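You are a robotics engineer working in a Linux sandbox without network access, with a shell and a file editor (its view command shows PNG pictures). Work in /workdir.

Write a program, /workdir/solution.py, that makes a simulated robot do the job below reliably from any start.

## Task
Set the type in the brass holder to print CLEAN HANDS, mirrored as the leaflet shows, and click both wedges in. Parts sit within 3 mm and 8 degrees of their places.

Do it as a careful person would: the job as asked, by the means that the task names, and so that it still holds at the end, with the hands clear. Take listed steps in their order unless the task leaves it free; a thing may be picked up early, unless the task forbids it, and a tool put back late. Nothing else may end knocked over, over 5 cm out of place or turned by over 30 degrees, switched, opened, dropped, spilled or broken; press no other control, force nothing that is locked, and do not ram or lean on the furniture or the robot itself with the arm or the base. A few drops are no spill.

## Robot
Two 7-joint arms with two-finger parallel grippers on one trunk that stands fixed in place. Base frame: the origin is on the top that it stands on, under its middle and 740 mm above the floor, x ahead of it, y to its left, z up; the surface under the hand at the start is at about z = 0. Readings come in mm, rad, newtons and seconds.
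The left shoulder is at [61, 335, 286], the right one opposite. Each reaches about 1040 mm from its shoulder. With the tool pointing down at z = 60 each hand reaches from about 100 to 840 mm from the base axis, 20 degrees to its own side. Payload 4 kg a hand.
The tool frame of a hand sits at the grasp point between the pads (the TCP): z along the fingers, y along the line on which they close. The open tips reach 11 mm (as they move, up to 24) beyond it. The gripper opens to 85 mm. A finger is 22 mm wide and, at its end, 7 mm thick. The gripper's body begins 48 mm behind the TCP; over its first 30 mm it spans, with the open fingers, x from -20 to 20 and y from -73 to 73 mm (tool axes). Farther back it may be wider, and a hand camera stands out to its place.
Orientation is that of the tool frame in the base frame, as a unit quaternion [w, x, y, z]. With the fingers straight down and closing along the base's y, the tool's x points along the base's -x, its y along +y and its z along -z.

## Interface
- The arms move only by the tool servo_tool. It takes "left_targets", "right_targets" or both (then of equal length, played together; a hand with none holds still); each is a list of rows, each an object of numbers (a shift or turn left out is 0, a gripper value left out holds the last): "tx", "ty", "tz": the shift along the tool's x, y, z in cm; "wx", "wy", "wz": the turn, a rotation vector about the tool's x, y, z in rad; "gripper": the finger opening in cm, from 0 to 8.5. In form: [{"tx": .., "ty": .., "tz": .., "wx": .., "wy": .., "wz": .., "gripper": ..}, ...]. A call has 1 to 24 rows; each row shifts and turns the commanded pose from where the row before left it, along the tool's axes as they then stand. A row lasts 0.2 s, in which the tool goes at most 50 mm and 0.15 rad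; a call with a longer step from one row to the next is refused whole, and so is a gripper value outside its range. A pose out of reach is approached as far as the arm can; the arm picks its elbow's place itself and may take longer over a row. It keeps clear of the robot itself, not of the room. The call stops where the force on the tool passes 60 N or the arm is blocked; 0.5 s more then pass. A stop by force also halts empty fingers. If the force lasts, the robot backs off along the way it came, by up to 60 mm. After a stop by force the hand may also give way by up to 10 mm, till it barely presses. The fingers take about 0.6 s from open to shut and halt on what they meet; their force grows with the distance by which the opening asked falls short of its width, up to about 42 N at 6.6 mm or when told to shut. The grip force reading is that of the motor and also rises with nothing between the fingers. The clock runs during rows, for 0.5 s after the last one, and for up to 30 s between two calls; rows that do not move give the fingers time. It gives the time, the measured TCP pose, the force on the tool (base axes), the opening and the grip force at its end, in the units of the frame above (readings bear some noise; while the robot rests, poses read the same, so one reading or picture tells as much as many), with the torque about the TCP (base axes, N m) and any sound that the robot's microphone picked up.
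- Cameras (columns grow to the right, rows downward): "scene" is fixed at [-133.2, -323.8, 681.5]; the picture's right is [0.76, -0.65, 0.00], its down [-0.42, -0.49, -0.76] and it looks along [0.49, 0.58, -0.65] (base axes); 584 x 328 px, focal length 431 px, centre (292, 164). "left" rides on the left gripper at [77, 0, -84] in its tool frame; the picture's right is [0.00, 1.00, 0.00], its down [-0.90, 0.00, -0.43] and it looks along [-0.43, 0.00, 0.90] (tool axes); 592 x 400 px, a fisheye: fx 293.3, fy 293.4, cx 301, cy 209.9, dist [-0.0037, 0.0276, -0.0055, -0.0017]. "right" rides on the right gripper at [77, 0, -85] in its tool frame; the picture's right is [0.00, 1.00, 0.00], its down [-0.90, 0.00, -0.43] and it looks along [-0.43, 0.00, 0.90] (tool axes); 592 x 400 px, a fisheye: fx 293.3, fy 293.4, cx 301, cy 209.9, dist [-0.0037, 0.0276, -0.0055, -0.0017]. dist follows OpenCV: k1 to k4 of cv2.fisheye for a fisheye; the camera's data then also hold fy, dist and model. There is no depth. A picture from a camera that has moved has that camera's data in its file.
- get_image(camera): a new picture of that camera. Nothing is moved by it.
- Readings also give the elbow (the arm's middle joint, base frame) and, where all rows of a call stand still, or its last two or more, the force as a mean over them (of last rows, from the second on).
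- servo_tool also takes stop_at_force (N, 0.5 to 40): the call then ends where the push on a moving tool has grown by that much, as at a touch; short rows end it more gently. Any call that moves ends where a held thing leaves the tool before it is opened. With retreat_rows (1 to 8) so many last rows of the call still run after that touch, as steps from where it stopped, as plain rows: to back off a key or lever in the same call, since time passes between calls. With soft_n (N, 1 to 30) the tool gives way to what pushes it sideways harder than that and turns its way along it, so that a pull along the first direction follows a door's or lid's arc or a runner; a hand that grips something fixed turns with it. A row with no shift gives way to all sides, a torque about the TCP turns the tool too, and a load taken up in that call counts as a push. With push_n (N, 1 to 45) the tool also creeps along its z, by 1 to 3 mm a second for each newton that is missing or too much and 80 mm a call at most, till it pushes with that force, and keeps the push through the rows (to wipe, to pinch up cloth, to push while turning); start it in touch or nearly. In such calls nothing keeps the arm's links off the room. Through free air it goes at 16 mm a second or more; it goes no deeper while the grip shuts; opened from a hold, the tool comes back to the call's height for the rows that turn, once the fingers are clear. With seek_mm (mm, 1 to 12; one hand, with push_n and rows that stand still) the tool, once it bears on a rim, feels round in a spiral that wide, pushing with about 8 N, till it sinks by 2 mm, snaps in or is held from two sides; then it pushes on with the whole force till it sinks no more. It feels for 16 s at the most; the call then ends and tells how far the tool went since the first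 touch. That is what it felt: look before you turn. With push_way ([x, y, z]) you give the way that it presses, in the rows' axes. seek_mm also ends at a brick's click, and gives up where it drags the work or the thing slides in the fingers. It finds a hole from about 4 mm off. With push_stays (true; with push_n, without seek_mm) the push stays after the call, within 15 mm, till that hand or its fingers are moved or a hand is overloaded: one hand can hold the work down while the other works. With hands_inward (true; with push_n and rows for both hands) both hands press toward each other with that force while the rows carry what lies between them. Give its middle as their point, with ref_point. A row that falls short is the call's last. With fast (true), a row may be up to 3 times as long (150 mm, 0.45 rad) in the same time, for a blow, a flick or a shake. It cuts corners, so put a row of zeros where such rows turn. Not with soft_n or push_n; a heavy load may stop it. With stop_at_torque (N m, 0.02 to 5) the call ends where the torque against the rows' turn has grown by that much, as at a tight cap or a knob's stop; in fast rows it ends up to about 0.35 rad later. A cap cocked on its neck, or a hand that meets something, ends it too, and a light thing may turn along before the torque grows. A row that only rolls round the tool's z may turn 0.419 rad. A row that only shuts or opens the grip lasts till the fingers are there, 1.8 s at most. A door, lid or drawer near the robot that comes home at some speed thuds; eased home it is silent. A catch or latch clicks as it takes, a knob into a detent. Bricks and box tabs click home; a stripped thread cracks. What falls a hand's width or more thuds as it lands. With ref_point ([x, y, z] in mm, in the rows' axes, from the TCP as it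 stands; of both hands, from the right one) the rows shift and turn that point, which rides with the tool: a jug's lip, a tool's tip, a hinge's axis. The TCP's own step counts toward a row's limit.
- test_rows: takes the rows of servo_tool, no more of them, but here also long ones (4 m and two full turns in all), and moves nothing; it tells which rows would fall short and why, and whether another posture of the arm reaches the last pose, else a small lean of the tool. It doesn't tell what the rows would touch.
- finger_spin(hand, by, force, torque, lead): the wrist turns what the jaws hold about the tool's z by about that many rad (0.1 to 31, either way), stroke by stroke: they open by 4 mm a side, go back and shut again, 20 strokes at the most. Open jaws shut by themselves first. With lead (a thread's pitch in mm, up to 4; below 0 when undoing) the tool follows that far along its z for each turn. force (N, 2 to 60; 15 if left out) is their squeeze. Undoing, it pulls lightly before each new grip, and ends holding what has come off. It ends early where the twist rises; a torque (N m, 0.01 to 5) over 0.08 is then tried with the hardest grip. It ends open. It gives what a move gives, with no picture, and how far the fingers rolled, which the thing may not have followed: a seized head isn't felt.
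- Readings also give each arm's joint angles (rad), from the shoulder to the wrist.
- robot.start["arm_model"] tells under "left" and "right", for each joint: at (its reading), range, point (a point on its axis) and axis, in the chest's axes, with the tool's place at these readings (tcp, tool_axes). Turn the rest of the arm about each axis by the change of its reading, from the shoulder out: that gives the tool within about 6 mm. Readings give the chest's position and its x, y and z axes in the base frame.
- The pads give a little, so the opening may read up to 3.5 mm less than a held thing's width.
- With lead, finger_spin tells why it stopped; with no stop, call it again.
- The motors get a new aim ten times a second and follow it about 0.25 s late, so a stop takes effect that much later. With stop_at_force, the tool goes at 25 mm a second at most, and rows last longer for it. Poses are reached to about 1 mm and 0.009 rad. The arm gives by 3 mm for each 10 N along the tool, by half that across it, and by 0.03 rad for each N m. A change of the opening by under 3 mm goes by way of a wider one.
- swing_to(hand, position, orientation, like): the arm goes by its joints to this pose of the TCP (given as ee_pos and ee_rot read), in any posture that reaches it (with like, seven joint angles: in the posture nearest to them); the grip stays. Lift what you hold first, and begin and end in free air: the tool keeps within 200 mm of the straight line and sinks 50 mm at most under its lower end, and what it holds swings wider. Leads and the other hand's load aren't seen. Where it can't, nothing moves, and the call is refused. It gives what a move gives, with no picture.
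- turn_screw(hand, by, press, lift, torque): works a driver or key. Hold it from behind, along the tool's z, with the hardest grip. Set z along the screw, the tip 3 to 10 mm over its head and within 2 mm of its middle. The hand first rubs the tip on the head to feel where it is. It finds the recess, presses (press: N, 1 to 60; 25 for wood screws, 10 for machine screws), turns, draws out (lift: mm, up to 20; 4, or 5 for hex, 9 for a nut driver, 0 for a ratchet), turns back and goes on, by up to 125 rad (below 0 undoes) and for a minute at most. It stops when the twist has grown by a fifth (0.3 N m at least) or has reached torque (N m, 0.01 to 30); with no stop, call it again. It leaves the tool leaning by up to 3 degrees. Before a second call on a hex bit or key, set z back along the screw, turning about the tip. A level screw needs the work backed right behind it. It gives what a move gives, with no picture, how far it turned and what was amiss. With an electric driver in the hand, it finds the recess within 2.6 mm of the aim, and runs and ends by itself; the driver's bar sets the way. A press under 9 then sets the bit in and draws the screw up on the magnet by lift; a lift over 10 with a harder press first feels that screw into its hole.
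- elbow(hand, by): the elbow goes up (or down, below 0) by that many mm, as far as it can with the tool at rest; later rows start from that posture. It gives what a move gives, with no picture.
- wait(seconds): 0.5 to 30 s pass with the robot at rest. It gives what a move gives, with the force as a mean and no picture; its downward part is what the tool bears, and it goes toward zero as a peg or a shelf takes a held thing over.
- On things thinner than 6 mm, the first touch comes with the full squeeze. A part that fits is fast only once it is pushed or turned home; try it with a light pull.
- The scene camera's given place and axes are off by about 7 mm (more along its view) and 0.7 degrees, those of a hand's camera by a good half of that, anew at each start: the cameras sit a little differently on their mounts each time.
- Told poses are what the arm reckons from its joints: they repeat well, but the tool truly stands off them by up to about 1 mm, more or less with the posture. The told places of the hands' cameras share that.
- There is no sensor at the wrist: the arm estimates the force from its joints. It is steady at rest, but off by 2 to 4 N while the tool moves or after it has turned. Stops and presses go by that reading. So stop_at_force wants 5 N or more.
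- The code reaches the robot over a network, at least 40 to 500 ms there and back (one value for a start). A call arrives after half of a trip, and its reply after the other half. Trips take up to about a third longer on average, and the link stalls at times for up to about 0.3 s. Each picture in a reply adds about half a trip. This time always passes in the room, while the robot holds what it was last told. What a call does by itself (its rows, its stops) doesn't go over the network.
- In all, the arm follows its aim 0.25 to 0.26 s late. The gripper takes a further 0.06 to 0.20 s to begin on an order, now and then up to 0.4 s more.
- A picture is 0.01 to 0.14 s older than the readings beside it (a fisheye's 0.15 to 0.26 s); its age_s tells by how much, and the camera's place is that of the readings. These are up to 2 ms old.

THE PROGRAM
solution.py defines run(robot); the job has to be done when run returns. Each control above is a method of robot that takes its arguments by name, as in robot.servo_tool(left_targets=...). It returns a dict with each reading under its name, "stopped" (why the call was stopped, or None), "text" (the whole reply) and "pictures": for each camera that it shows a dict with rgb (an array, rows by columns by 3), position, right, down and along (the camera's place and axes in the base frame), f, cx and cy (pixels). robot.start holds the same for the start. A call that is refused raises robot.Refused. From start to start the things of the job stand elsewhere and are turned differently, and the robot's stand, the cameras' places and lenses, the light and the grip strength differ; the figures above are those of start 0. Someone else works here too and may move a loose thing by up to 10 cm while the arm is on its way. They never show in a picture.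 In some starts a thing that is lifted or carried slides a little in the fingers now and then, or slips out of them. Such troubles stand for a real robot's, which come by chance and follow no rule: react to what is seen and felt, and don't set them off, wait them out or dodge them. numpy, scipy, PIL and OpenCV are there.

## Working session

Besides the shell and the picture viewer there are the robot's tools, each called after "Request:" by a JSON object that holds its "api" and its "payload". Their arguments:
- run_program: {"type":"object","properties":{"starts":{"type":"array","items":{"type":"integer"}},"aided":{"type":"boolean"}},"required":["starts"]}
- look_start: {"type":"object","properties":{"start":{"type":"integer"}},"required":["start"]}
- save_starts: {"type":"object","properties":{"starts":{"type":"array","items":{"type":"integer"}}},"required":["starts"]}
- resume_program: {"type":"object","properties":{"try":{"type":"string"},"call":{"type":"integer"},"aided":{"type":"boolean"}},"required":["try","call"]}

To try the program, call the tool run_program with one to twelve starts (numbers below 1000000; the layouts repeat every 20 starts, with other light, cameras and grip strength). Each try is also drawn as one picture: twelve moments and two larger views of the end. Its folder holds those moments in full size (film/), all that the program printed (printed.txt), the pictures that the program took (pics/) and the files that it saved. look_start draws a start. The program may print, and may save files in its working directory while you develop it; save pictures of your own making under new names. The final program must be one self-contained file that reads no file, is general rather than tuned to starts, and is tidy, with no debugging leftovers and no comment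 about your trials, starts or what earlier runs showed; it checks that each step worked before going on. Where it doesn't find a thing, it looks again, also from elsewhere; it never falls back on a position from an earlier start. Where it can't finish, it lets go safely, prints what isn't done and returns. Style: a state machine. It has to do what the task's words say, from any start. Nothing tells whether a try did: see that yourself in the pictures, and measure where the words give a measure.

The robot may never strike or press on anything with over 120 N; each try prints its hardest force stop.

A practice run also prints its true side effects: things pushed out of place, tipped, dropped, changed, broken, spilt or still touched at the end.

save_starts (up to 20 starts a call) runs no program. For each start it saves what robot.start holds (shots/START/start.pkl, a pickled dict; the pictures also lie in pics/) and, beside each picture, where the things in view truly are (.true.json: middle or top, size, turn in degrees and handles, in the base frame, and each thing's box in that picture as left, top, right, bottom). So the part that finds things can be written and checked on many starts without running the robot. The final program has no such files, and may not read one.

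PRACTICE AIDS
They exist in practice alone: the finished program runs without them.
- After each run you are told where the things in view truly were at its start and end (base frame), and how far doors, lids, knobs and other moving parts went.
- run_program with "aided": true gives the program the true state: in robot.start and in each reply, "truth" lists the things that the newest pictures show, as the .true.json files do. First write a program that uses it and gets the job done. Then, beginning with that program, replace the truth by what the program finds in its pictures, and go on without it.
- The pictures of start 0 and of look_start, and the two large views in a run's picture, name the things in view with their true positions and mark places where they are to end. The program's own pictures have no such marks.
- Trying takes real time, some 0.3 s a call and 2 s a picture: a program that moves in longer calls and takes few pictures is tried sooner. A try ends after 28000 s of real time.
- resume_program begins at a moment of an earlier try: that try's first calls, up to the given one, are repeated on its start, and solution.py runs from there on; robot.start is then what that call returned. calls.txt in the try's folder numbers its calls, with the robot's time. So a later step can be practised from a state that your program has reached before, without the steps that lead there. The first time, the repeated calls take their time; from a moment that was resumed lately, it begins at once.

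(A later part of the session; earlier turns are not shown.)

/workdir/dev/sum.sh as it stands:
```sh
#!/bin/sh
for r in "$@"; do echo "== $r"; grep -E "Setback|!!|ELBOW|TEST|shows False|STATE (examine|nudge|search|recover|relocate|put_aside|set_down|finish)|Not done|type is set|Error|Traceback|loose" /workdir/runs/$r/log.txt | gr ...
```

```bash
cd /workdir && ls runs | tail -10 && sh dev/sum.sh 031_start26 031_start27 031_start28 031_start29 031_start30 031_start31 031_start32 031_start33 | grep -v "^    loose" | cut -c1-200
```

```text
029_start22
030_start22
031_start26
031_start27
031_start28
031_start29
031_start30
031_start31
031_start32
031_start33
== 031_start26
STATE examine call 216 t 312 6 ('wedge', [458.0, -117.0, 16.0])
STATE examine call 298 t 427 9 ('N', [496.0, -165.0, 18.0])
STATE examine call 320 t 454 9 ('N', [496.0, -164.0, 18.0])
STATE examine call 352 t 493 10 ('A', [339.0, 316.0, 18.0])
    !! left 517.4 left hand out of reach, approached as far as the arm can: row 1
    ELBOW left [234. 480. 639.] [218. 377. 673.] [ 0.2 -0.1 -0.3]
    !! left 522.9 left hand out of reach, approached as far as the arm can: row 1
    ELBOW left [228. 490. 637.] [228. 404. 665.] [-0.5  0.1 -0.4]
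STATE set_down call 379 t 532 10 ('A', [339.0, 315.0, 18.0])
STATE examine call 458 t 637 13 ('wedge', [398.0, 284.0, 16.0])
STATE finish call 504 t 697 14 ('wedge', [398.0, 284.0, 16.0])
The type is set and both wedges have clicked in.
2
== 031_start27
STATE examine call 172 t 218 4 ('L', [174.0, 292.0, 18.0])
    !! left 229.4 left hand out of reach, approached as far as the arm can: row 1
    ELBOW left [259. 467. 631.] [217. 324. 676.] [-0.5  0.5 -0.5]
STATE set_down call 195 t 249 4 ('L', [175.0, 293.0, 18.0])
    !! left 255.4 stopped in row 3 (left hand): the force on the tool changed by as much as was asked; the commanded pose now lies on the row's line, as far along as the tool got
STATE examine call 255 t 322 6 ('wedge', [184.0, 178.0, 16.0])
STATE examine call 299 t 374 7 ('S', [200.0, -109.0, 18.0])
STATE set_down call 324 t 403 7 ('S', [202.0, -108.0, 18.0])
STATE examine call 483 t 594 13 ('wedge', [409.0, 95.0, 16.0])
STATE finish call 533 t 649 14 ('wedge', [410.0, 95.0, 16.0])
The type is set and both wedges have clicked in.
2
== 031_start28
STATE examine call 147 t 171 3 ('E', [253.0, 357.0, 18.0])
    !! left 183.8 left hand out of reach, approached as far as the arm can: row 1
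    ELBOW left [231. 491. 635.] [231. 363. 669.] [-0.7 -0.2  0.3]
STATE set_down call 173 t 199 3 ('E', [253.0, 357.0, 18.0])
STATE examine call 269 t 305 6 ('wedge', [361.0, 166.0, 16.0])
STATE examine call 328 t 365 8 ('D', [297.0, 369.0, 18.0])
    !! left 373.8 left hand out of reach, approached as far as the arm can: row 1
    ELBOW left [205. 305. 680.] [205. 306. 680.] [ 0.3 -0.1  0.1]
    !! left 384.2 left hand out of reach, approached as far as the arm can: row 1
    ELBOW left [189. 413. 678.] [189. 413. 678.] [-0.1 -0.1 -0.1]
STATE set_down call 353 t 391 8 ('D', [296.0, 369.0, 18.0])
    !! left 392.6 left hand out of reach, approached as far as the arm can: row 1
    ELBOW left [164. 476. 667.] [170. 458. 672.] [-0.2 -0.1 -0.2]
STATE examine call 421 t 467 11 ('H', [500.0, 119.0, 18.0])
STATE examine call 490 t 538 13 ('wedge', [242.0, -43.0, 16.0])
STATE finish call 536 t 582 14 ('wedge', [242.0, -43.0, 16.0])
The type is set and both wedges have clicked in.
2
== 031_start29
    !! left 153.3 stopped in row 8 (left hand): the held thing left the tool; the commanded pose is now the measured one
Setback: the part slipped out
STATE recover call 131 t 153 2 ('A', [301.0, 182.0, 18.0])
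STATE examine call 248 t 278 6 ('wedge', [379.0, 217.0, 16.0])
STATE examine call 334 t 375 9 (None, [171.0, 39.0, 8.0])
STATE set_down call 355 t 397 9 (None, [170.0, 39.0, 8.0])
STATE examine call 361 t 407 9 (None, [218.0, 43.0, 14.0])
STATE set_down call 380 t 427 9 (None, [217.0, 43.0, 14.0])
STATE examine call 388 t 440 9 (None, [218.0, -37.0, 18.0])
STATE examine call 445 t 499 11 ('H', [202.0, -255.0, 18.0])
STATE set_down call 468 t 525 11 ('H', [203.0, -255.0, 18.0])
STATE examine call 497 t 562 12 (None, [172.0, -125.0, 8.0])
STATE set_down call 520 t 588 12 (None, [173.0, -125.0, 8.0])
STATE examine call 526 t 596 12 (None, [238.0, -137.0, 14.0])
STATE set_down call 549 t 621 12 (None, [238.0, -138.0, 14.0])
STATE examine call 557 t 632 12 (None, [258.0, -157.0, 18.0])
STATE examine call 603 t 679 13 ('wedge', [348.0, 274.0, 16.0])
STATE finish call 653 t 733 14 ('wedge', [348.0, 275.0, 16.0])
The type is set and both wedges have clicked in.
2
== 031_start30
    !! left 185.1 stopped in row 7 (left hand): the held thing left the tool; the commanded pose is now the measured one
Setback: the part slipped out
STATE recover call 158 t 185 3 ('E', [413.0, 123.0, 18.0])
STATE examine call 175 t 200 3 (None, [418.0, 98.0, 14.0])
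    !! left 206.6 left hand out of reach, approached as far as the arm can: row 1
    ELBOW left [285. 422. 629.] [199. 306. 682.] [-0.2 -0.2 -0.2]
STATE set_down call 209 t 242 3 (None, [417.0, 98.0, 14.0])
STATE examine call 215 t 251 3 (None, [407.0, 126.0, 14.0])
STATE set_down call 238 t 276 3 (None, [407.0, 126.0, 14.0])
STATE examine call 246 t 288 3 (None, [387.0, 146.0, 18.0])
STATE examine call 301 t 346 5 ('C', [247.0, 246.0, 18.0])
STATE set_down call 322 t 370 5 ('C', [248.0, 246.0, 18.0])
STATE examine call 367 t 422 6 ('wedge', [209.0, 206.0, 16.0])
STATE examine call 407 t 466 7 (None, [123.0, -209.0, 8.0])
STATE set_down call 432 t 495 7 (None, [125.0, -212.0, 8.0])
STATE examine call 438 t 503 7 (None, [187.0, -214.0, 14.0])
STATE set_down call 457 t 522 7 (None, [187.0, -215.0, 14.0])
STATE examine call 465 t 533 7 (None, [207.0, -234.0, 18.0])
STATE examine call 480 t 546 7 (None, [122.0, 72.0, 9.0])
STATE set_down call 505 t 575 7 (None, [123.0, 70.0, 8.0])
    !! left 581.5 stopped in row 10 (left hand): the held thing left the tool; the commanded pose is now the measured one
Setback: the part slipped out
STATE recover call 509 t 582 7 (None, [123.0, 70.0, 8.0])
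    !! left 583.8 stopped in row 1 (left hand): the held thing left the tool; the commanded pose is now the measured one
    !! left 603.2 left hand out of reach, approached as far as the arm can: row 1
    ELBOW left [413. 368. 511.] [166. 259. 687.] [-0.1  0.1  0.2]
STATE examine call 607 t 692 10 (None, [368.0, 232.0, 15.0])
STATE examine call 703 t 799 13 ('wedge', [337.0, 296.0, 16.0])
STATE finish call 755 t 853 14 ('wedge', [337.0, 296.0, 16.0])
The type is set and both wedges have clicked in.
2
== 031_start31
STATE examine call 184 t 218 4 ('L', [330.0, 131.0, 18.0])
STATE set_down call 205 t 240 4 ('L', [330.0, 132.0, 18.0])
STATE examine call 234 t 272 5 ('C', [304.0, 269.0, 18.0])
    !! left 276.9 left hand out of reach, approached as far as the arm can: row 1
    ELBOW left [212. 317. 678.] [212. 317. 678.] [ 0.1 -0.1  0. ]
STATE set_down call 254 t 294 5 ('C', [303.0, 269.0, 18.0])
    !! left 304.3 left hand out of reach, approached as far as the arm can: row 1
    ELBOW left [328. 396. 604.] [247. 281. 659.] [-0.1 -0.1 -0.2]
STATE examine call 296 t 341 6 ('wedge', [216.0, 97.0, 16.0])
STATE relocate call 362 t 413 7 ('S', [243.0, -191.0, 18.0])
STATE examine call 510 t 567 13 ('wedge', [226.0, -81.0, 16.0])
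STATE finish call 562 t 618 14 ('wedge', [224.0, -82.0, 16.0])
The type is set and both wedges have clicked in.
2
== 031_start32
STATE examine call 80 t 82 0 ('heart', [138.0, -38.0, 12.0])
STATE set_down call 103 t 125 0 ('heart', [140.0, -39.0, 18.0])
    !! left 243.5 left hand out of reach, approached as far as the arm can: row 1
    ELBOW left [338. 224. 583.] [226. 170. 638.] [-0.1 -0.3  0.2]
STATE examine call 242 t 272 6 ('wedge', [228.0, 179.0, 16.0])
STATE examine call 286 t 320 7 ('S', [197.0, -299.0, 18.0])
STATE set_down call 306 t 342 7 ('S', [198.0, -301.0, 18.0])
STATE examine call 366 t 412 9 ('N', [265.0, -308.0, 18.0])
STATE set_down call 391 t 437 9 ('N', [265.0, -309.0, 18.0])
STATE examine call 428 t 480 10 ('A', [280.0, 288.0, 18.0])
STATE set_down call 449 t 502 10 ('A', [280.0, 289.0, 18.0])
STATE examine call 522 t 583 13 ('wedge', [288.0, 215.0, 16.0])
    !! right 618.9 stopped in row 7 (right hand): the force on the tool changed by as much as was asked; the commanded pose now lies on the row's line, as far along as the tool got
Setback: stopped in row 7 (right hand): the force on the tool changed by as much as was asked; the commanded pose now lies on the row's line, as far along as the tool got
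STATE recover call 555 t 619 13 ('wedge', [290.0, 218.0, 16.0])
STATE finish call 583 t 645 14 ('wedge', [290.0, 218.0, 16.0])
The type is set and both wedges have clicked in.
2
== 031_start33
STATE examine call 226 t 268 6 ('wedge', [443.0, 201.0, 16.0])
STATE examine call 297 t 350 8 ('D', [234.0, 392.0, 18.0])
    !! left 362.0 left hand out of reach, approached as far as the arm can: row 1
    ELBOW left [206. 457. 659.] [209. 434. 665.] [0. 0. 0.]
    !! left 365.0 left hand out of reach, approached as far as the arm can: row 1
    ELBOW left [204. 452. 662.] [208. 427. 667.] [ 0.1 -0.1 -0.1]
    !! left 369.3 left hand out of reach, approached as far as the arm can: row 1
    ELBOW left [201. 484. 651.] [211. 433. 665.] [ 0.   0.9 -0.2]
    !! left 372.6 left hand out of reach, approached as far as the arm can: row 1
    ELBOW left [210. 451. 660.] [215. 426. 665.] [-0.4 -0.2 -0.3]
STATE set_down call 328 t 386 8 ('D', [234.0, 392.0, 18.0])
STATE examine call 374 t 439 10 ('A', [201.0, 243.0, 18.0])
STATE set_down call 401 t 473 10 ('A', [202.0, 242.0, 18.0])
STATE examine call 455 t 538 12 ('heart', [276.0, 430.0, 18.0])
    !! left 542.6 left hand out of reach, approached as far as the arm can: row 1
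    ELBOW left [198. 369. 682.] [198. 368. 682.] [ 0.2 -0.5 -0.1]
    !! left 552.2 left hand out of reach, approached as far as the arm can: row 1
    ELBOW left [169. 473. 666.] [176. 453. 671.] [-0.3 -0.1 -0.2]
    !! left 556.4 left hand out of reach, approached as far as the arm can: row 1
    ELBOW left [149. 467. 674.] [159. 444. 679.] [ 0.3 -0.1 -0.1]
STATE set_down call 477 t 565 12 ('heart', [275.0, 430.0, 18.0])
STATE examine call 512 t 603 13 ('wedge', [457.0, 9.0, 16.0])
STATE finish call 564 t 658 14 ('wedge', [456.0, 7.0, 16.0])
The type is set and both wedges have clicked in.
2
```

View /workdir/runs/031_start32/film.png

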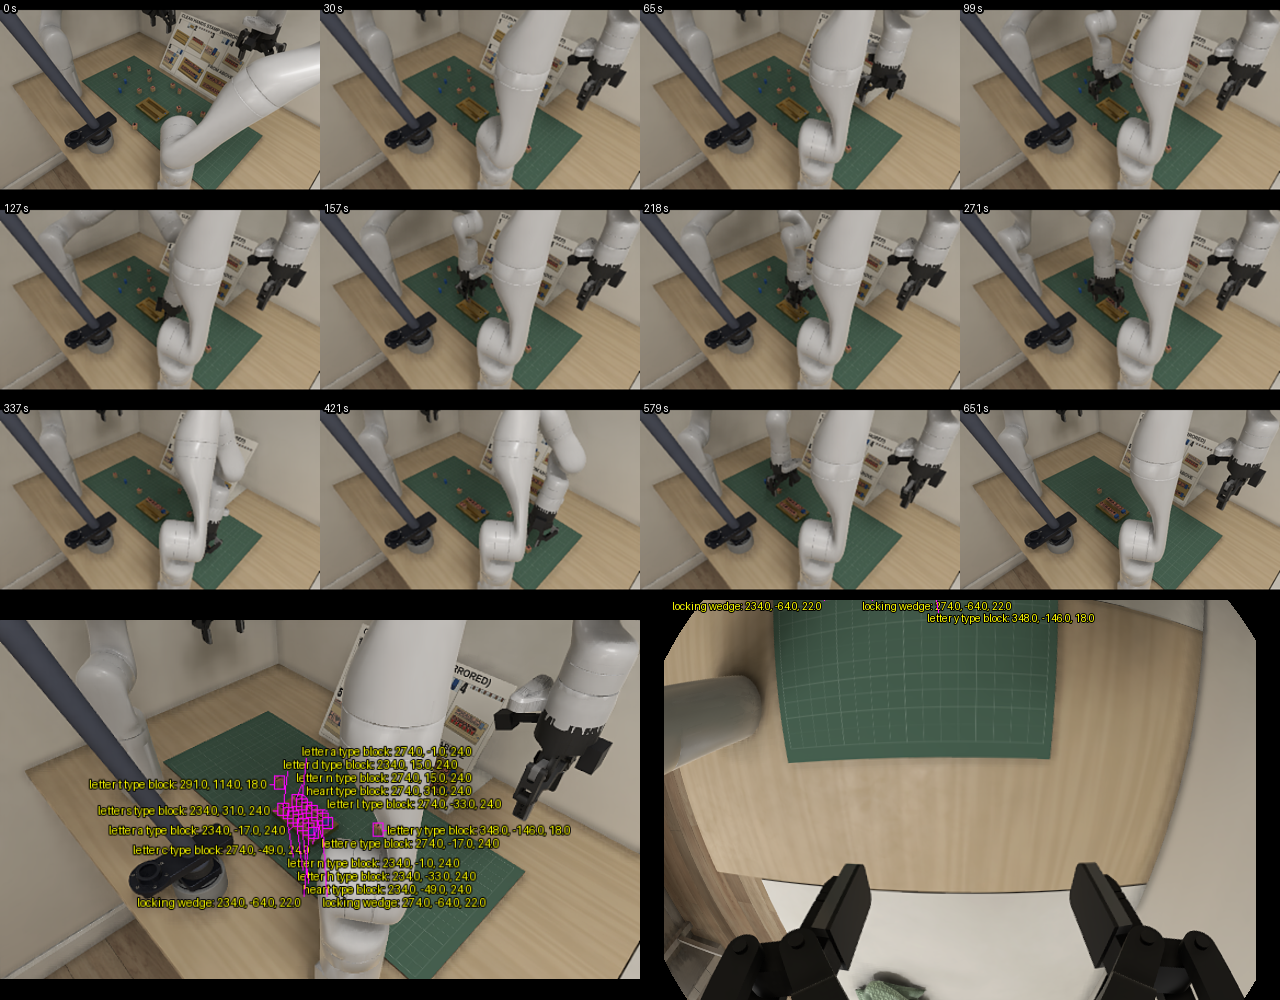

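```bash
cd /workdir && awk '/STATE examine call 522/,0' runs/031_start32/log.txt | cut -c1-200 | tail -75
```

```text
STATE examine call 522 t 583 13 ('wedge', [288.0, 215.0, 16.0])
    mv l 586.8 [338.2 303.6 223.1] e [-0.2  0.7  0.3] [ 0.3  0.3 -0. ] F [1. 0. 1.] w 85.3 j [ 57   2  54 122  -2  57 -72] [  57. -104.] el [ 77 318 706]
    mv l 588.2 [380. 400. 260.] e [-0.2 -0.5 -0.2] [-0.3 -0.3 -0.2] F [ 1. -0. -0.] w 85.3 j [ 45   9  67 111 -10  65 -65] [  64. -103.] el [117 286 701]
    mv r 591.4 [325.3  10.1 136.6] e [-1.1  0.2 -1.6] [-0.3  0.1  0.2] F [-3.  3. -3.] w 30.9 j [ 66  29  19 105 -12  49 122] [ 48. -70.] el [ 150 -145  653]
    mv r 593.2 [297.7 215.2  75. ] e [1.  0.4 0.8] [ 0.1 -0.1  0. ] F [-5.  0. -1.] w 30.9 j [ 73  51  13  71 -12  59 122] [ 58. -66.] el [162 -17 548]
    pic 78 right examine
    mv r 596.0 [290.2 207.6  75.2] e [0.3 0.2 0.5] [ 0.1 -0.  -0.2] F [-2.  3. -2.] w 30.9 j [ 82  52  30  74 -27  61  62] [  57. -136.] el [113   0 542]
    mv r 597.4 [287.7 205.2  75. ] e [ 0.1 -0.4 -0.5] [ 0.1 -0.1  0.3] F [-1.  2. -1.] w 30.9 j [ 84  53  34  75 -30  61  44] [  56. -157.] el [101   4 539]
    pic 79 right examine
    mv r 600.1 [280.  212.8  74.9] e [-0.5 -0.  -0.7] [ 0.2 -0.1 -0.1] F [-2.  1. -1.] w 30.9 j [ 92  58  50  75 -45  68 -18] [  56. -227.] el [ 56  28 507]
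    mv r 601.6 [277.7 215.2  75. ] e [0.4 0.1 0. ] [-0.1  0.2  0.2] F [-1.  0. -2.] w 30.9 j [ 93  59  53  74 -47  70 -37] [  57. -248.] el [ 50  33 498]
    pic 80 right examine
    part wedge [289.1 216.6  16.    0.    0.  -26.5] 0.81
STATE choose call 541 t 602 13 ('wedge', [289.0, 217.0, 16.0])
STATE approach call 541 t 602 13 ('wedge', [289.0, 217.0, 16.0])
    mv r 604.2 [294.9 213.7  76.9] e [-0.2  0.1  0.3] [-0.1 -0.1 -0.5] F [-1.  0. -2.] w 30.9 j [ 93  61  59  72 -52  73 -61] [  58. -274.] el [ 50  42 482]
    pic 81 right approach
    part wedge [289.6 218.1  16.    0.    0.  153.7] 0.83
STATE grasp call 544 t 604 13 ('wedge', [290.0, 218.0, 16.0])
    mv r 605.4 [295.4 215.2  58.4] e [-0.3 -0.5 -0.7] [-0.2  0.1 -0. ] F [-1.  1. -2.] w 30.9
    mv r 606.8 [295.4 215.2  42.4] e [-0.3  0.1 -0.2] [-0.2  0.1  0.4] F [0. 0. 1.] w 30.9
    mv r 610.3 [295.2 215.3  85.2] e [ 0.2 -0.4  1.4] [-0.1  0.   0.2] F [-2. -1. -1.] w 18.1
STATE bring call 548 t 610 13 ('wedge', [290.0, 218.0, 16.0])
    mv r 612.9 [233.8 -71.4  85.2] e [-0.8  0.5 -1.5] [ 0.4 -0.2  0.1] F [-0. -1. -1.] w 18.1 j [107  44  76 131 -57  53 -82] [  27. -326.] el [-15 -45 586]
    pic 82 right bring
    held d [-0.16 -1.37 -0.16] [-0.1 -0.5 -0.4] match 0.8 holder [257.4 -15.3  19.8  -0.   -0.  -90.6]
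STATE insert call 551 t 613 13 ('wedge', [290.0, 218.0, 16.0])
    mv r 614.2 [235.4 -73.2  74.9] e [ 0.4 -0.1  0.1] [-0.2  0.1  0. ] F [ 0.  0. -1.] w 18.1
    mv r 615.8 [235.4 -73.2  58.9] e [ 0.9 -0.7 -0.3] [-0.2  0.1 -0.1] F [-0. -2.  1.] w 18.1
    mv r 617.0 [235.5 -69.5  58.9] e [ 0.4 -0.2  0.4] [-0.2  0.1  0. ] F [ 1. -1.  1.] w 18.1
    !! right 618.9 stopped in row 7 (right hand): the force on the tool changed by as much as was asked; the commanded pose now lies on the row's line, as far along as the tool got
    mv r 618.9 [235.5 -69.5  47.9] e [ 0.3 -0.   9.8] [-0.1  0.  -0.1] F [-2. -1.  1.] w 18.1
Setback: stopped in row 7 (right hand): the force on the tool changed by as much as was asked; the commanded pose now lies on the row's line, as far along as the tool got
STATE recover call 555 t 619 13 ('wedge', [290.0, 218.0, 16.0])
    mv r 622.2 [235.9 -69.6  85.1] e [-0.3  1.2 -0.1] [ 0.1 -0.1  0.1] F [ 1.  1. -0.] w 18.1
    mat [310.5 -15.5   6.    0.    0.   90. ] [398. 170.] holder [257.4 -15.3  19.8  -0.   -0.  -90.6] [array([-6.2,  4.1,  9. ,  0.4, -0. ,  0.3]), array([-2.2,  0.8,  4.3,  0.5, -0.2,  0.9])]
    loose [('Y', [349, -145, 18], 0.92), ('T', [291, 112, 18], 0.94)] hints []
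STATE bring call 557 t 622 13 ('wedge', [290.0, 218.0, 16.0])
    mv r 623.2 [235.5 -69.2  85.1] e [ 0.1  0.4 -0.4] [-0.1  0.  -0.1] F [ 1.  0. -0.] w 18.1
    pic 83 right bring
    held d [-0.32 -0.52 -0.14] [-0.1 -0.6 -0.3] match 0.81 holder [256.9 -15.5  20.8  -0.   -0.  -90.7]
STATE insert call 560 t 623 13 ('wedge', [290.0, 218.0, 16.0])
    mv r 624.5 [234.1 -73.3  75.8] e [-0.3 -0.4 -0.6] [ 0.1  0.2 -0.1] F [1. 1. 1.] w 18.1
    mv r 625.9 [234.1 -73.3  59.8] e [-0.  -0.5  0.7] [-0.1  0.1 -0.1] F [-0. -1. -0.] w 18.1
    mv r 627.0 [234.2 -69.6  59.8] e [-0.3 -0.  -0. ] [-0.1  0.1 -0.1] F [-0. -0. -1.] w 18.1
    !! right 629.2 heard: snap
    mv r 629.2 [234.2 -69.6  48.8] e [-0.5 -1.  -0.6] [ 0.2 -0.1 -0.1] F [-0. -1.  2.] w 18.1
    mv r 631.3 [233.9 -70.1  71.2] e [0.4 0.4 0. ] [-0.1 -0.  -0.1] F [-1. -0. -0.] w 26.0
STATE verify call 566 t 631 13 ('wedge', [290.0, 218.0, 16.0])
    mv r 632.3 [234.8 -44.9  78.7] e [-0.9  0.1 -0.3] [-0.1 -0.1 -0. ] F [-0. -2.  0.] w 30.9
    pic 84 right verify
    shows True wedge True wedge 0.89 [ 0.3 -0.   0.   0.   0.  -1.2]
STATE lock call 569 t 632 14 ('wedge', [290.0, 218.0, 16.0])
    mv r 633.5 [235.6 -71.9  70.9] e [ 0.2  0.4 -0.2] [ 0.1  0.2 -0.2] F [-1. -1.  0.] w 0.0
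    pic 85 right lock
    mv r 634.9 [236.4 -71.2  60.3] e [ 0.5 -0.  -0. ] [ 0.2 -0.1  0.3] F [ 0. -2. -2.] w 0.0
    mv r 638.3 [236.4 -71.2  60.3] e [0.2 0.1 0.1] [ 0.2 -0.1  0.3] F [ 1. -0. -0.] w 0.0 j [103  46  71 132 -62  50 -79] [  22. -326.] el [  1 -29 574]
    mv r 639.0 [236.4 -71.2  70.9] e [ 0.1 -0.4  0.4] [-0.1  0.2 -0.4] F [ 0. -0.  0.] w 0.0
STATE choose call 575 t 639 14 ('wedge', [290.0, 218.0, 16.0])
STATE inspect call 575 t 639 14 ('wedge', [290.0, 218.0, 16.0])
    mv r 640.4 [257.2  39.6 100. ] e [-0.3  0.3 -0.8] [-0.4 -0.2  0.1] F [ 0. -0. -1.] w 85.3 j [ 106   50   73  110  -54   64 -100] [  41. -333.] el [-20 -11 549]
    pic 86 right inspect
    mv r 643.2 [214.8  -2.7  99.8] e [ 0.4 -0.2  0.6] [ 0.3  0.1 -0.1] F [1. 1. 0.] w 85.3 j [105  36  59 121 -43  48 -41] [  35. -265.] el [  2 -88 625]
    mv r 644.6 [202.2 -15.4 100. ] e [-0.3  0.6  0.2] [-0.1 -0.1  0.2] F [ 2. -1. -0.] w 85.3 j [105  32  55 123 -39  44 -24] [  34. -246.] el [   9 -108  640]
    pic 87 right inspect
STATE choose call 583 t 645 14 ('wedge', [290.0, 218.0, 16.0])
STATE finish call 583 t 645 14 ('wedge', [290.0, 218.0, 16.0])
    mv r 649.1 [ 350.3 -335.8  233.4] e [-0.9 -1.3  0.1] [ 0.3 -0.  -0.3] F [0. 1. 2.] w 85.3 j [ 46   2  50 120  -3  59  79] [  59. -105.] el [  81 -319  706]
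    mv r 650.7 [ 380. -400.  260.] e [ 0.4  0.8 -0.1] [-0.4  0.4  0.3] F [ 0. -1. -0.] w 85.3
The type is set and both wedges have clicked in.
```

```bash
cd /workdir && grep -n -B22 -A28 "STATE relocate" runs/031_start31/log.txt | cut -c1-220; echo; awk '/STATE set_down call 505/,/STATE approach call 56/' runs/031_start30/log.txt | cut -c1-220 | head -70
```

```text
307-    !! right 384.9 heard: snap
308-    mv r 384.9 [325.3 -22.8  60.6] e [ 0.1  0.4 -0.4] [-0.   0.  -0.1] F [-0. -1.  0.] w 0.0 j [ 90  51  66 115 -58  57 -85] [  33. -320.] el [ 67   0 547]
309-    mv r 385.7 [325.3 -22.8  70.9] e [-0.5 -0.5  0.6] [-0.   0.  -0.1] F [ 1. -1. -0.] w 0.0
310-STATE choose call 338 t 386 7 ('wedge', [217.0, 99.0, 16.0])
311-STATE approach call 338 t 386 7 ('S', [244.0, -191.0, 18.0])
312-    mv r 388.4 [ 347.  -173.8  146.7] e [ 0.4 -0.4 -0.2] [ 0.5 -0.1  0.2] F [ 0.  0. -1.] w 0.0 j [ 74  24  61 124 -29  48  -9] [  42. -222.] el [ 116 -165  669]
313-    mv r 391.0 [ 369.  -324.6  222.2] e [-0.   0.2  1.6] [ 0.1 -0.1  0. ] F [ 2. -0. -1.] w 0.0 j [ 47   7  53 118  -7  58  64] [  57. -126.] el [ 106 -292  702]
314-    mv r 392.8 [ 380. -400.  260.] e [-0.7  0.5  0.1] [-0.2 -0.1 -0. ] F [-0. -0.  1.] w 0.0 j [ 36   7  55 111  -6  65 111] [ 64. -78.] el [ 111 -303  703]
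315-    mv l 395.6 [289.2   3.3 138. ] e [-0.8 -0.8 -0.2] [ 0.1  0.2 -0. ] F [ 1. -2. -0.] w 30.9 j [  50   25   -6  110    4   46 -136] [ 46. -48.] el [177 196 667]
316-    mv l 397.4 [ 243.7 -195.3   76.9] e [-0.2  0.6  1.1] [-0.  -0.2 -0.1] F [ 0. -1.  2.] w 30.9 j [  70   46    0   81    0   53 -159] [ 53. -21.] el [167  45 576]
317-    pic 53 left approach
318-    part S [ 242.5 -190.5   18.     0.     0.   -88.9] 0.94
319-STATE grasp call 349 t 397 7 ('S', [243.0, -191.0, 18.0])
320-    mv l 400.5 [ 243.1 -194.8   75.1] e [ 1.6 -0.3  0.1] [ 0.   0.1 -0.1] F [ 0. -0. -2.] w 30.9 j [ 59  49 -20  80  19  55 -99] [ 53. -95.] el [225  62 565]
321-    mv l 403.1 [ 242.8 -194.9   72.1] e [ 0.   0.8 -0.1] [-0.4 -0.   0.3] F [ 1.  0. -2.] w 30.9 j [ 51  53 -38  80  35  58 -37] [  52. -168.] el [276  76 542]
322-    mv l 404.7 [ 242.6 -194.9   70.9] e [-0.1 -0.5 -0.2] [ 0.2 -0.1 -0.2] F [-1. -0.  1.] w 30.9 j [ 48  56 -45  79  42  62 -11] [  53. -198.] el [296  77 526]
323-    mv l 405.4 [ 242.6 -194.9   58.9] e [-0.6 -0.5 -0.1] [ 0.2 -0.2 -0.2] F [ 0. -2.  2.] w 30.9
324-    mv l 406.8 [ 242.6 -194.9   42.9] e [0.3 0.4 0.3] [-0.1  0.2  0. ] F [ 0. -1.  1.] w 30.9
325-    mv l 410.3 [ 242.8 -194.7   84.2] e [ 0.4 -0.3  0.8] [-0.1  0.   0.3] F [-1.  0. -2.] w 18.0
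326-STATE bring call 359 t 410 7 ('S', [243.0, -191.0, 18.0])
327-    mv l 412.7 [286.1  76.7  84.2] e [-0.   0.  -0.1] [ 0.2 -0.   0.2] F [-1.  2. -2.] w 18.0 j [ 12  36 -50 123  44  41  -3] [  30. -222.] el [301 285 628]
328-    pic 54 left bring
329:STATE relocate call 362 t 413 7 ('S', [243.0, -191.0, 18.0])
330-    mv l 415.7 [348.3  40.6 189. ] e [-0.6  0.5  0.2] [-0.4 -0.  -0.2] F [-2. -1.  2.] w 18.0 j [ -1  45 -78 103  47  72  75] [  55. -300.] el [353 344 588]
331-    mv l 416.9 [360.7  33.3 210. ] e [ 0.1 -0.2  0. ] [0.2 0.2 0.1] F [-0. -1.  3.] w 18.0
332-    pic 55 left relocate
333-    mv l 419.7 [318.4  75.6 210. ] e [ 0.4 -0.4  0.1] [ 0.2 -0.1 -0.2] F [-2.  1. -1.] w 18.0 j [ -4  30 -70 108  32  65  33] [  56. -246.] el [264 353 653]
334-    mv l 421.1 [305.7  88.3 210. ] e [0.1 0.2 0.1] [-0.1  0.1  0.2] F [-0.  3. -2.] w 18.0 j [ -5  25 -67 111  26  61  17] [  55. -226.] el [231 354 670]
335-    pic 56 left relocate
336-    mv l 424.0 [259.9  42.5 210. ] e [-0.5 -0.3  0.4] [-0.2  0.1 -0. ] F [ 3.  2. -2.] w 18.0 j [ 19  18 -46 111  15  57 -56] [  56. -140.] el [181 297 687]
337-    mv l 425.2 [250.7  33.3 210. ] e [ 0.1  0.3 -0.4] [ 0.5 -0.2 -0.2] F [ 0.  4. -2.] w 18.0
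338-    pic 57 left relocate
339-    mat [361.5  32.5   6.    0.    0.   90. ] [400. 169.] holder [304.   32.8  22.3  -0.   -0.  -90.5] [array([-2.9,  7.2,  4.3,  0.3, -0.5,  0.4]), array([ 3.6,  4.2, -9. , -0.4,  0.2,  0.4])]
340-    loose [('Y', [401, -98, 18], 0.91), ('T', [341, 163, 18], 0.91), ('D', [442, 68, 18], 0.9), ('N', [472, -114, 18], 0.9), ('A', [499, -72, 18], 0.93), ('heart', [287, -102, 18], 0.93), ('H', [505, 83, 18], 0.91), 
341-STATE bring call 377 t 425 7 ('S', [243.0, -191.0, 18.0])
342-    mv l 428.4 [276.6  66.2 113.2] e [ 0.1 -0.  -0.1] [0.  0.1 0.2] F [-1.  0. -1.] w 18.0 j [ 13  32 -52 121  36  44 -18] [  36. -199.] el [274 288 646]
343-    mv l 429.9 [284.3  76.1  84.2] e [ 0.1  0.4 -0.3] [-0.2 -0.2 -0. ] F [ 0.  1. -0.] w 18.0 j [ 11  37 -53 123  47  42  -5] [  30. -222.] el [308 291 623]
344-    pic 58 left bring
345-    held d [-1.21 -0.   -0.61] [-0.1  1.5  0.1] match 1.19 holder [303.6  33.2  22.4  -0.   -0.  -90.4]
346-STATE insert call 382 t 430 7 ('S', [243.0, -191.0, 18.0])
347-    mv l 431.2 [283.8  70.6  77.9] e [-0.4 -0.   0.1] [0.4 0.1 0. ] F [0. 0. 0.] w 18.0
348-    mv l 432.9 [283.8  70.6  61.9] e [0.4 0.1 0.3] [-0.2  0.1  0. ] F [-1.  0.  0.] w 18.0
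349-    mv l 435.0 [283.8  70.6  50.9] e [-0.1 -0.1 -0.4] [-0.1  0.1 -0.1] F [ 2.  1. -2.] w 18.0
350-    mv l 436.4 [283.9  75.9  49.9] e [ 0.1 -1.3  0.6] [-0.4  0.1  0. ] F [ 2. -1. -2.] w 18.0
351-    mv l 438.5 [283.9  75.3  71.2] e [-0.1  1.4  0.3] [ 0.2 -0.3  0. ] F [ 2.  2. -2.] w 25.8
352-STATE verify call 388 t 438 7 ('S', [243.0, -191.0, 18.0])
353-    mv l 439.5 [284. 101.  80.] e [-0.7  0.  -0.4] [ 0.5  0.2 -0.2] F [ 1.  2. -2.] w 30.9
354-    pic 59 left verify
355-    shows True S True S 0.95 [ 0.4 -0.2  0.   0.   0.  -0. ]
356-STATE choose call 391 t 440 8 ('S', [243.0, -191.0, 18.0])
357-STATE approach call 391 t 440 8 ('D', [442.0, 68.0, 18.0])

STATE set_down call 505 t 575 7 (None, [123.0, 70.0, 8.0])
    mv l 578.2 [160.2  90.9  80. ] e [ 0.1 -0.3  0.2] [-0.2  0.1  0.1] F [-1. -0. -2.] w 18.1 j [ 24  36 -55 131  40  41 -51] [  32. -178.] el [284 238 630]
    !! left 581.5 stopped in row 10 (left hand): the held thing left the tool; the commanded pose is now the measured one
    mv l 581.5 [189.6 112.3  78.5] e [ 0.5  0.2 -0.4] [ 0.1 -0.  -0.2] F [-1.  0. -1.] w 0.0 j [ 31  40 -61 133  57  56 -19] [  32. -202.] el [294 199 610]
Setback: the part slipped out
STATE recover call 509 t 582 7 (None, [123.0, 70.0, 8.0])
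    !! left 583.8 stopped in row 1 (left hand): the held thing left the tool; the commanded pose is now the measured one
    mv l 583.8 [190.2 112.5  78.1] e [0. 0. 0.] [ 0.  0. -0.] F [0. 0. 0.] w 0.0
    mv l 584.6 [190.2 112.5  78.1] e [0. 0. 0.] [ 0.  0. -0.] F [-0. -0. -0.] w 0.0
    mat [307.5 -14.    6.    0.    0.   90. ] [396. 169.] holder [253.6 -14.3  22.5  -0.   -0.  -90.2] [array([-2. ,  3.4, -4.3, -0.3,  0.2, -0.4]), array([-1.8,  1.5, -3.7,  0.5,  0.1,  0.2])]
    loose [('D', [425, 202, 18], 0.92), ('Y', [347, -143, 18], 0.91), ('H', [423, -175, 18], 0.91), ('heart', [388, 48, 18], 0.94), (None, [368, 232, 15], 0.62), ('T', [292, 114, 18], 0.94), ('wedge', [337, 296, 16], 0.8
STATE choose call 512 t 585 7 (None, [123.0, 70.0, 8.0])
    mv l 587.3 [161.8 115.   95.8] e [ 0.1 -0.3  0.2] [0.1 0.  0.1] F [ 1.  1. -2.] w 85.3 j [ 31  26 -52 137  43  39 -66] [  29. -150.] el [219 242 666]
    mv l 589.8 [139. 117. 110.] e [-0.4  0.8  0. ] [-0.2 -0.3 -0.1] F [ 0.  1. -1.] w 85.3 j [ 32  17 -46 140  25  30 -97] [  27. -110.] el [162 276 690]
    pic 75 left choose
    mv l 592.7 [186.  160.4 113.7] e [-0.7 -0.4 -0.5] [ 0.   0.3 -0.1] F [ 0.  1. -0.] w 85.3 j [-11  36 -72 135  32  45 -30] [  40. -205.] el [295 385 631]
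    mv l 593.8 [190.8 164.6 114.1] e [ 0.5 -0.4  0.4] [ 0.1 -0.2  0.1] F [-0.  1.  0.] w 85.3
    pic 76 left choose
    mv l 596.7 [223.3 138.1 111.9] e [ 0.5 -0.5  0.4] [-0.1 -0.  -0.1] F [-1.  1.  1.] w 85.3 j [-10  50 -86 132  52  59  18] [  36. -270.] el [370 395 563]
    mv l 599.1 [249. 117. 110.] e [-0.3  0.5 -0.9] [0.1 0.1 0.2] F [-3.  0.  1.] w 85.3 j [ -4  58 -92 131  64  72  57] [  31. -311.] el [413 368 511]
    pic 77 left choose
STATE approach call 527 t 599 7 ('S', [185.0, 91.0, 18.0])
    !! left 603.2 left hand out of reach, approached as far as the arm can: row 1
    ELBOW left [413. 368. 511.] [166. 259. 687.] [-0.1  0.1  0.2]
    mv l 605.9 [285.2 196.  151. ] e [0.7 0.5 0.8] [-0.1  0.1  0.1] F [-1.  0.  1.] w 85.3 j [ 32   8   2 132  -1  40  74] [  40. -254.] el [115 303 702]
    mv l 608.6 [321.6 274.4 192.9] e [ 0.3 -1.1  0.8] [-0.1 -0.1 -0. ] F [ 1.  1. -1.] w 85.3 j [ 26   3  14 127  -1  50  17] [  50. -195.] el [ 87 323 706]
    mv l 611.2 [358.1 352.9 234.8] e [-0.2 -0.3  0.1] [0.1 0.2 0.1] F [ 0.  0. -0.] w 85.3 j [ 19   4  24 118  -2  59 -41] [  59. -137.] el [ 90 326 706]
    mv l 613.3 [380. 400. 260.] e [ 0.5 -0.7  0.1] [ 0.  -0.  -0.4] F [ 0.  1. -1.] w 85.3 j [ 21   6  37 110  -4  65 -72] [  65. -103.] el [108 319 704]
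    mv r 616.2 [229.1 -25.7 119.1] e [ 0.1  0.7 -1.3] [-0.1  0.1  0.3] F [-1.  0. -1.] w 30.8 j [ 69  22  11 121  -7  38  36] [  38. -151.] el [ 122 -184  676]
    mv r 617.7 [183.8  86.9  76.9] e [1.4 0.2 0.2] [-0.1 -0.1 -0.5] F [-2.  0.  1.] w 30.8 j [ 82  35  13 107 -11  39  17] [  39. -174.] el [ 99 -92 630]
    pic 78 right approach
    part S [ 183.5   91.8   18.    -0.    -0.  -100.4] 0.94
STATE grasp call 541 t 618 7 ('S', [183.0, 92.0, 18.0])
    mv r 618.9 [182.7  87.5  58.9] e [-0.4 -0.4  0.4] [-0.1  0.1  0.2] F [1. 2. 1.] w 30.8
    mv r 620.5 [182.7  87.5  42.9] e [ 0.  -0.2  0.1] [ 0.  -0.   0.1] F [-1. -3. -1.] w 30.8
    mv r 624.1 [182.7  87.4  83.9] e [-0.1  0.   0. ] [ 0.  -0.   0.1] F [-2.  2. -3.] w 18.1
STATE bring call 545 t 624 7 ('S', [183.0, 92.0, 18.0])
    mv r 625.4 [233.8  28.1  83.9] e [-0.2 -0.4 -0.2] [-0.1 -0.1 -0.4] F [-2.  3.  1.] w 18.1
    pic 79 right bring
    held d [-0.68 -0.49  0.33] [-0.   1.  -0.2] match 1.24 holder [253.5 -15.9  20.5  -0.   -0.  -90.3]
STATE insert call 548 t 625 7 ('S', [183.0, 92.0, 18.0])
    mv r 626.8 [234.2  23.7  76.8] e [-0.3  0.3 -0. ] [ 0.4 -0.   0.4] F [-1.  1.  1.] w 18.1
    mv r 628.1 [234.2  23.7  60.8] e [-0.6  0.1 -0.6] [ 0.4 -0.   0.4] F [ 1. -0. -1.] w 18.1
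    mv r 630.3 [234.2  23.7  49.8] e [-0.5 -0.4  0.7] [ 0. -0.  0.] F [-0. -1.  1.] w 18.1
    mv r 631.7 [234.2  29.   48.8] e [ 0.1 -1.9  0.5] [-0.3  0.1  0. ] F [-2. -4.  1.] w 18.1
    mv r 634.1 [234.3  28.   71.2] e [0.4 1.  0.6] [-0.1 -0.2  0.1] F [-0.  0.  0.] w 26.0
STATE verify call 554 t 634 7 ('S', [183.0, 92.0, 18.0])
    mv r 635.2 [234.3   3.5  80. ] e [-0.6  0.4  0.1] [-0.  -0.1 -0. ] F [1. 0. 0.] w 30.8
    pic 80 right verify
    shows True S True S 0.94 [1.4 0.  0.  0.  0.  0.2]
STATE choose call 557 t 635 8 ('S', [183.0, 92.0, 18.0])
STATE approach call 557 t 635 8 ('D', [425.0, 202.0, 18.0])
    mv r 639.1 [ 366.7 -363.3  243.6] e [-0.5  1.2 -1.2] [-0.1  0.1 -0.2] F [ 0. -0.  1.] w 30.8 j [ 20   4  28 115  -2  61  98] [ 61. -85.] el [  94 -324  705]
    mv r 640.2 [ 380. -400.  260.] e [ 0.2 -0.1  0.3] [0.1 0.2 0.2] F [0. 0. 1.] w 30.8
    mv l 642.5 [423.9 206.6  76.9] e [ 1.   0.6 -1.2] [ 0.2  0.  -0.2] F [-0.  1.  1.] w 30.4 j [ 37  32  25 117 -23  36 -98] [ 33. -59.] el [243 200 642]
    pic 81 left approach
    part D [425.2 201.4  18.    0.    0.   99.3] 0.87
STATE grasp call 564 t 642 8 ('D', [425.0, 201.0, 18.0])
    mv l 643.8 [424.5 205.7  58.9] e [-0.7  0.6  0.3] [0.2 0.  0.4] F [0. 0. 0.] w 30.8
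    mv l 645.3 [424.5 205.7  42.9] e [-0.  -0.   0.1] [ 0.1  0.1 -0. ] F [-1.  0. -1.] w 30.4
    mv l 648.9 [424.5 205.7  84. ] e [0.3 0.2 0.6] [-0. -0. -0.] F [ 1.  0. -0.] w 18.1
STATE bring call 568 t 649 8 ('D', [425.0, 201.0, 18.0])
    mv l 651.7 [358.1 124.2  84.2] e [ 0.  -0.1 -0.3] [-0.2  0.2  0.2] F [ 1.  2. -1.] w 18.1 j [ 38  27   6 120  -5  32 -56] [  32. -119.] el [216 214 659]
    mv l 654.4 [283.4  50.5  84.1] e [-0.3  0.1  0.4] [ 0.3 -0.1  0.1] F [ 2.  1. -1.] w 18.1 j [ 41  28 -14 120  13  33 -17] [  32. -174.] el [213 205 658]
    mv l 656.5 [233.5  11.4  84. ] e [-0.2  0.1 -0. ] [-0.5 -0.2  0. ] F [ 1. -0.  1.] w 18.1 j [ 42  30 -26 120  23  34   6] [  32. -209.] el [220 195 651]
    pic 82 left bring
    held d [ 0.02 -0.57  0.33] [ 0.   0.1 -0.2] match 1.2 holder [254.9 -15.7  21.6   0.    0.  -89.9]
STATE insert call 575 t 656 8 ('D', [425.0, 201.0, 18.0])
    mv l 657.9 [234.3   6.9  77.9] e [ 0.2 -0.4 -0.3] [ 0.2 -0.1 -0.4] F [-1. -0. -0.] w 18.1
    mv l 659.3 [234.3   6.9  61.9] e [ 0.   0.3 -0.9] [ 0.2 -0.1 -0.4] F [2. 1. 1.] w 18.1
```

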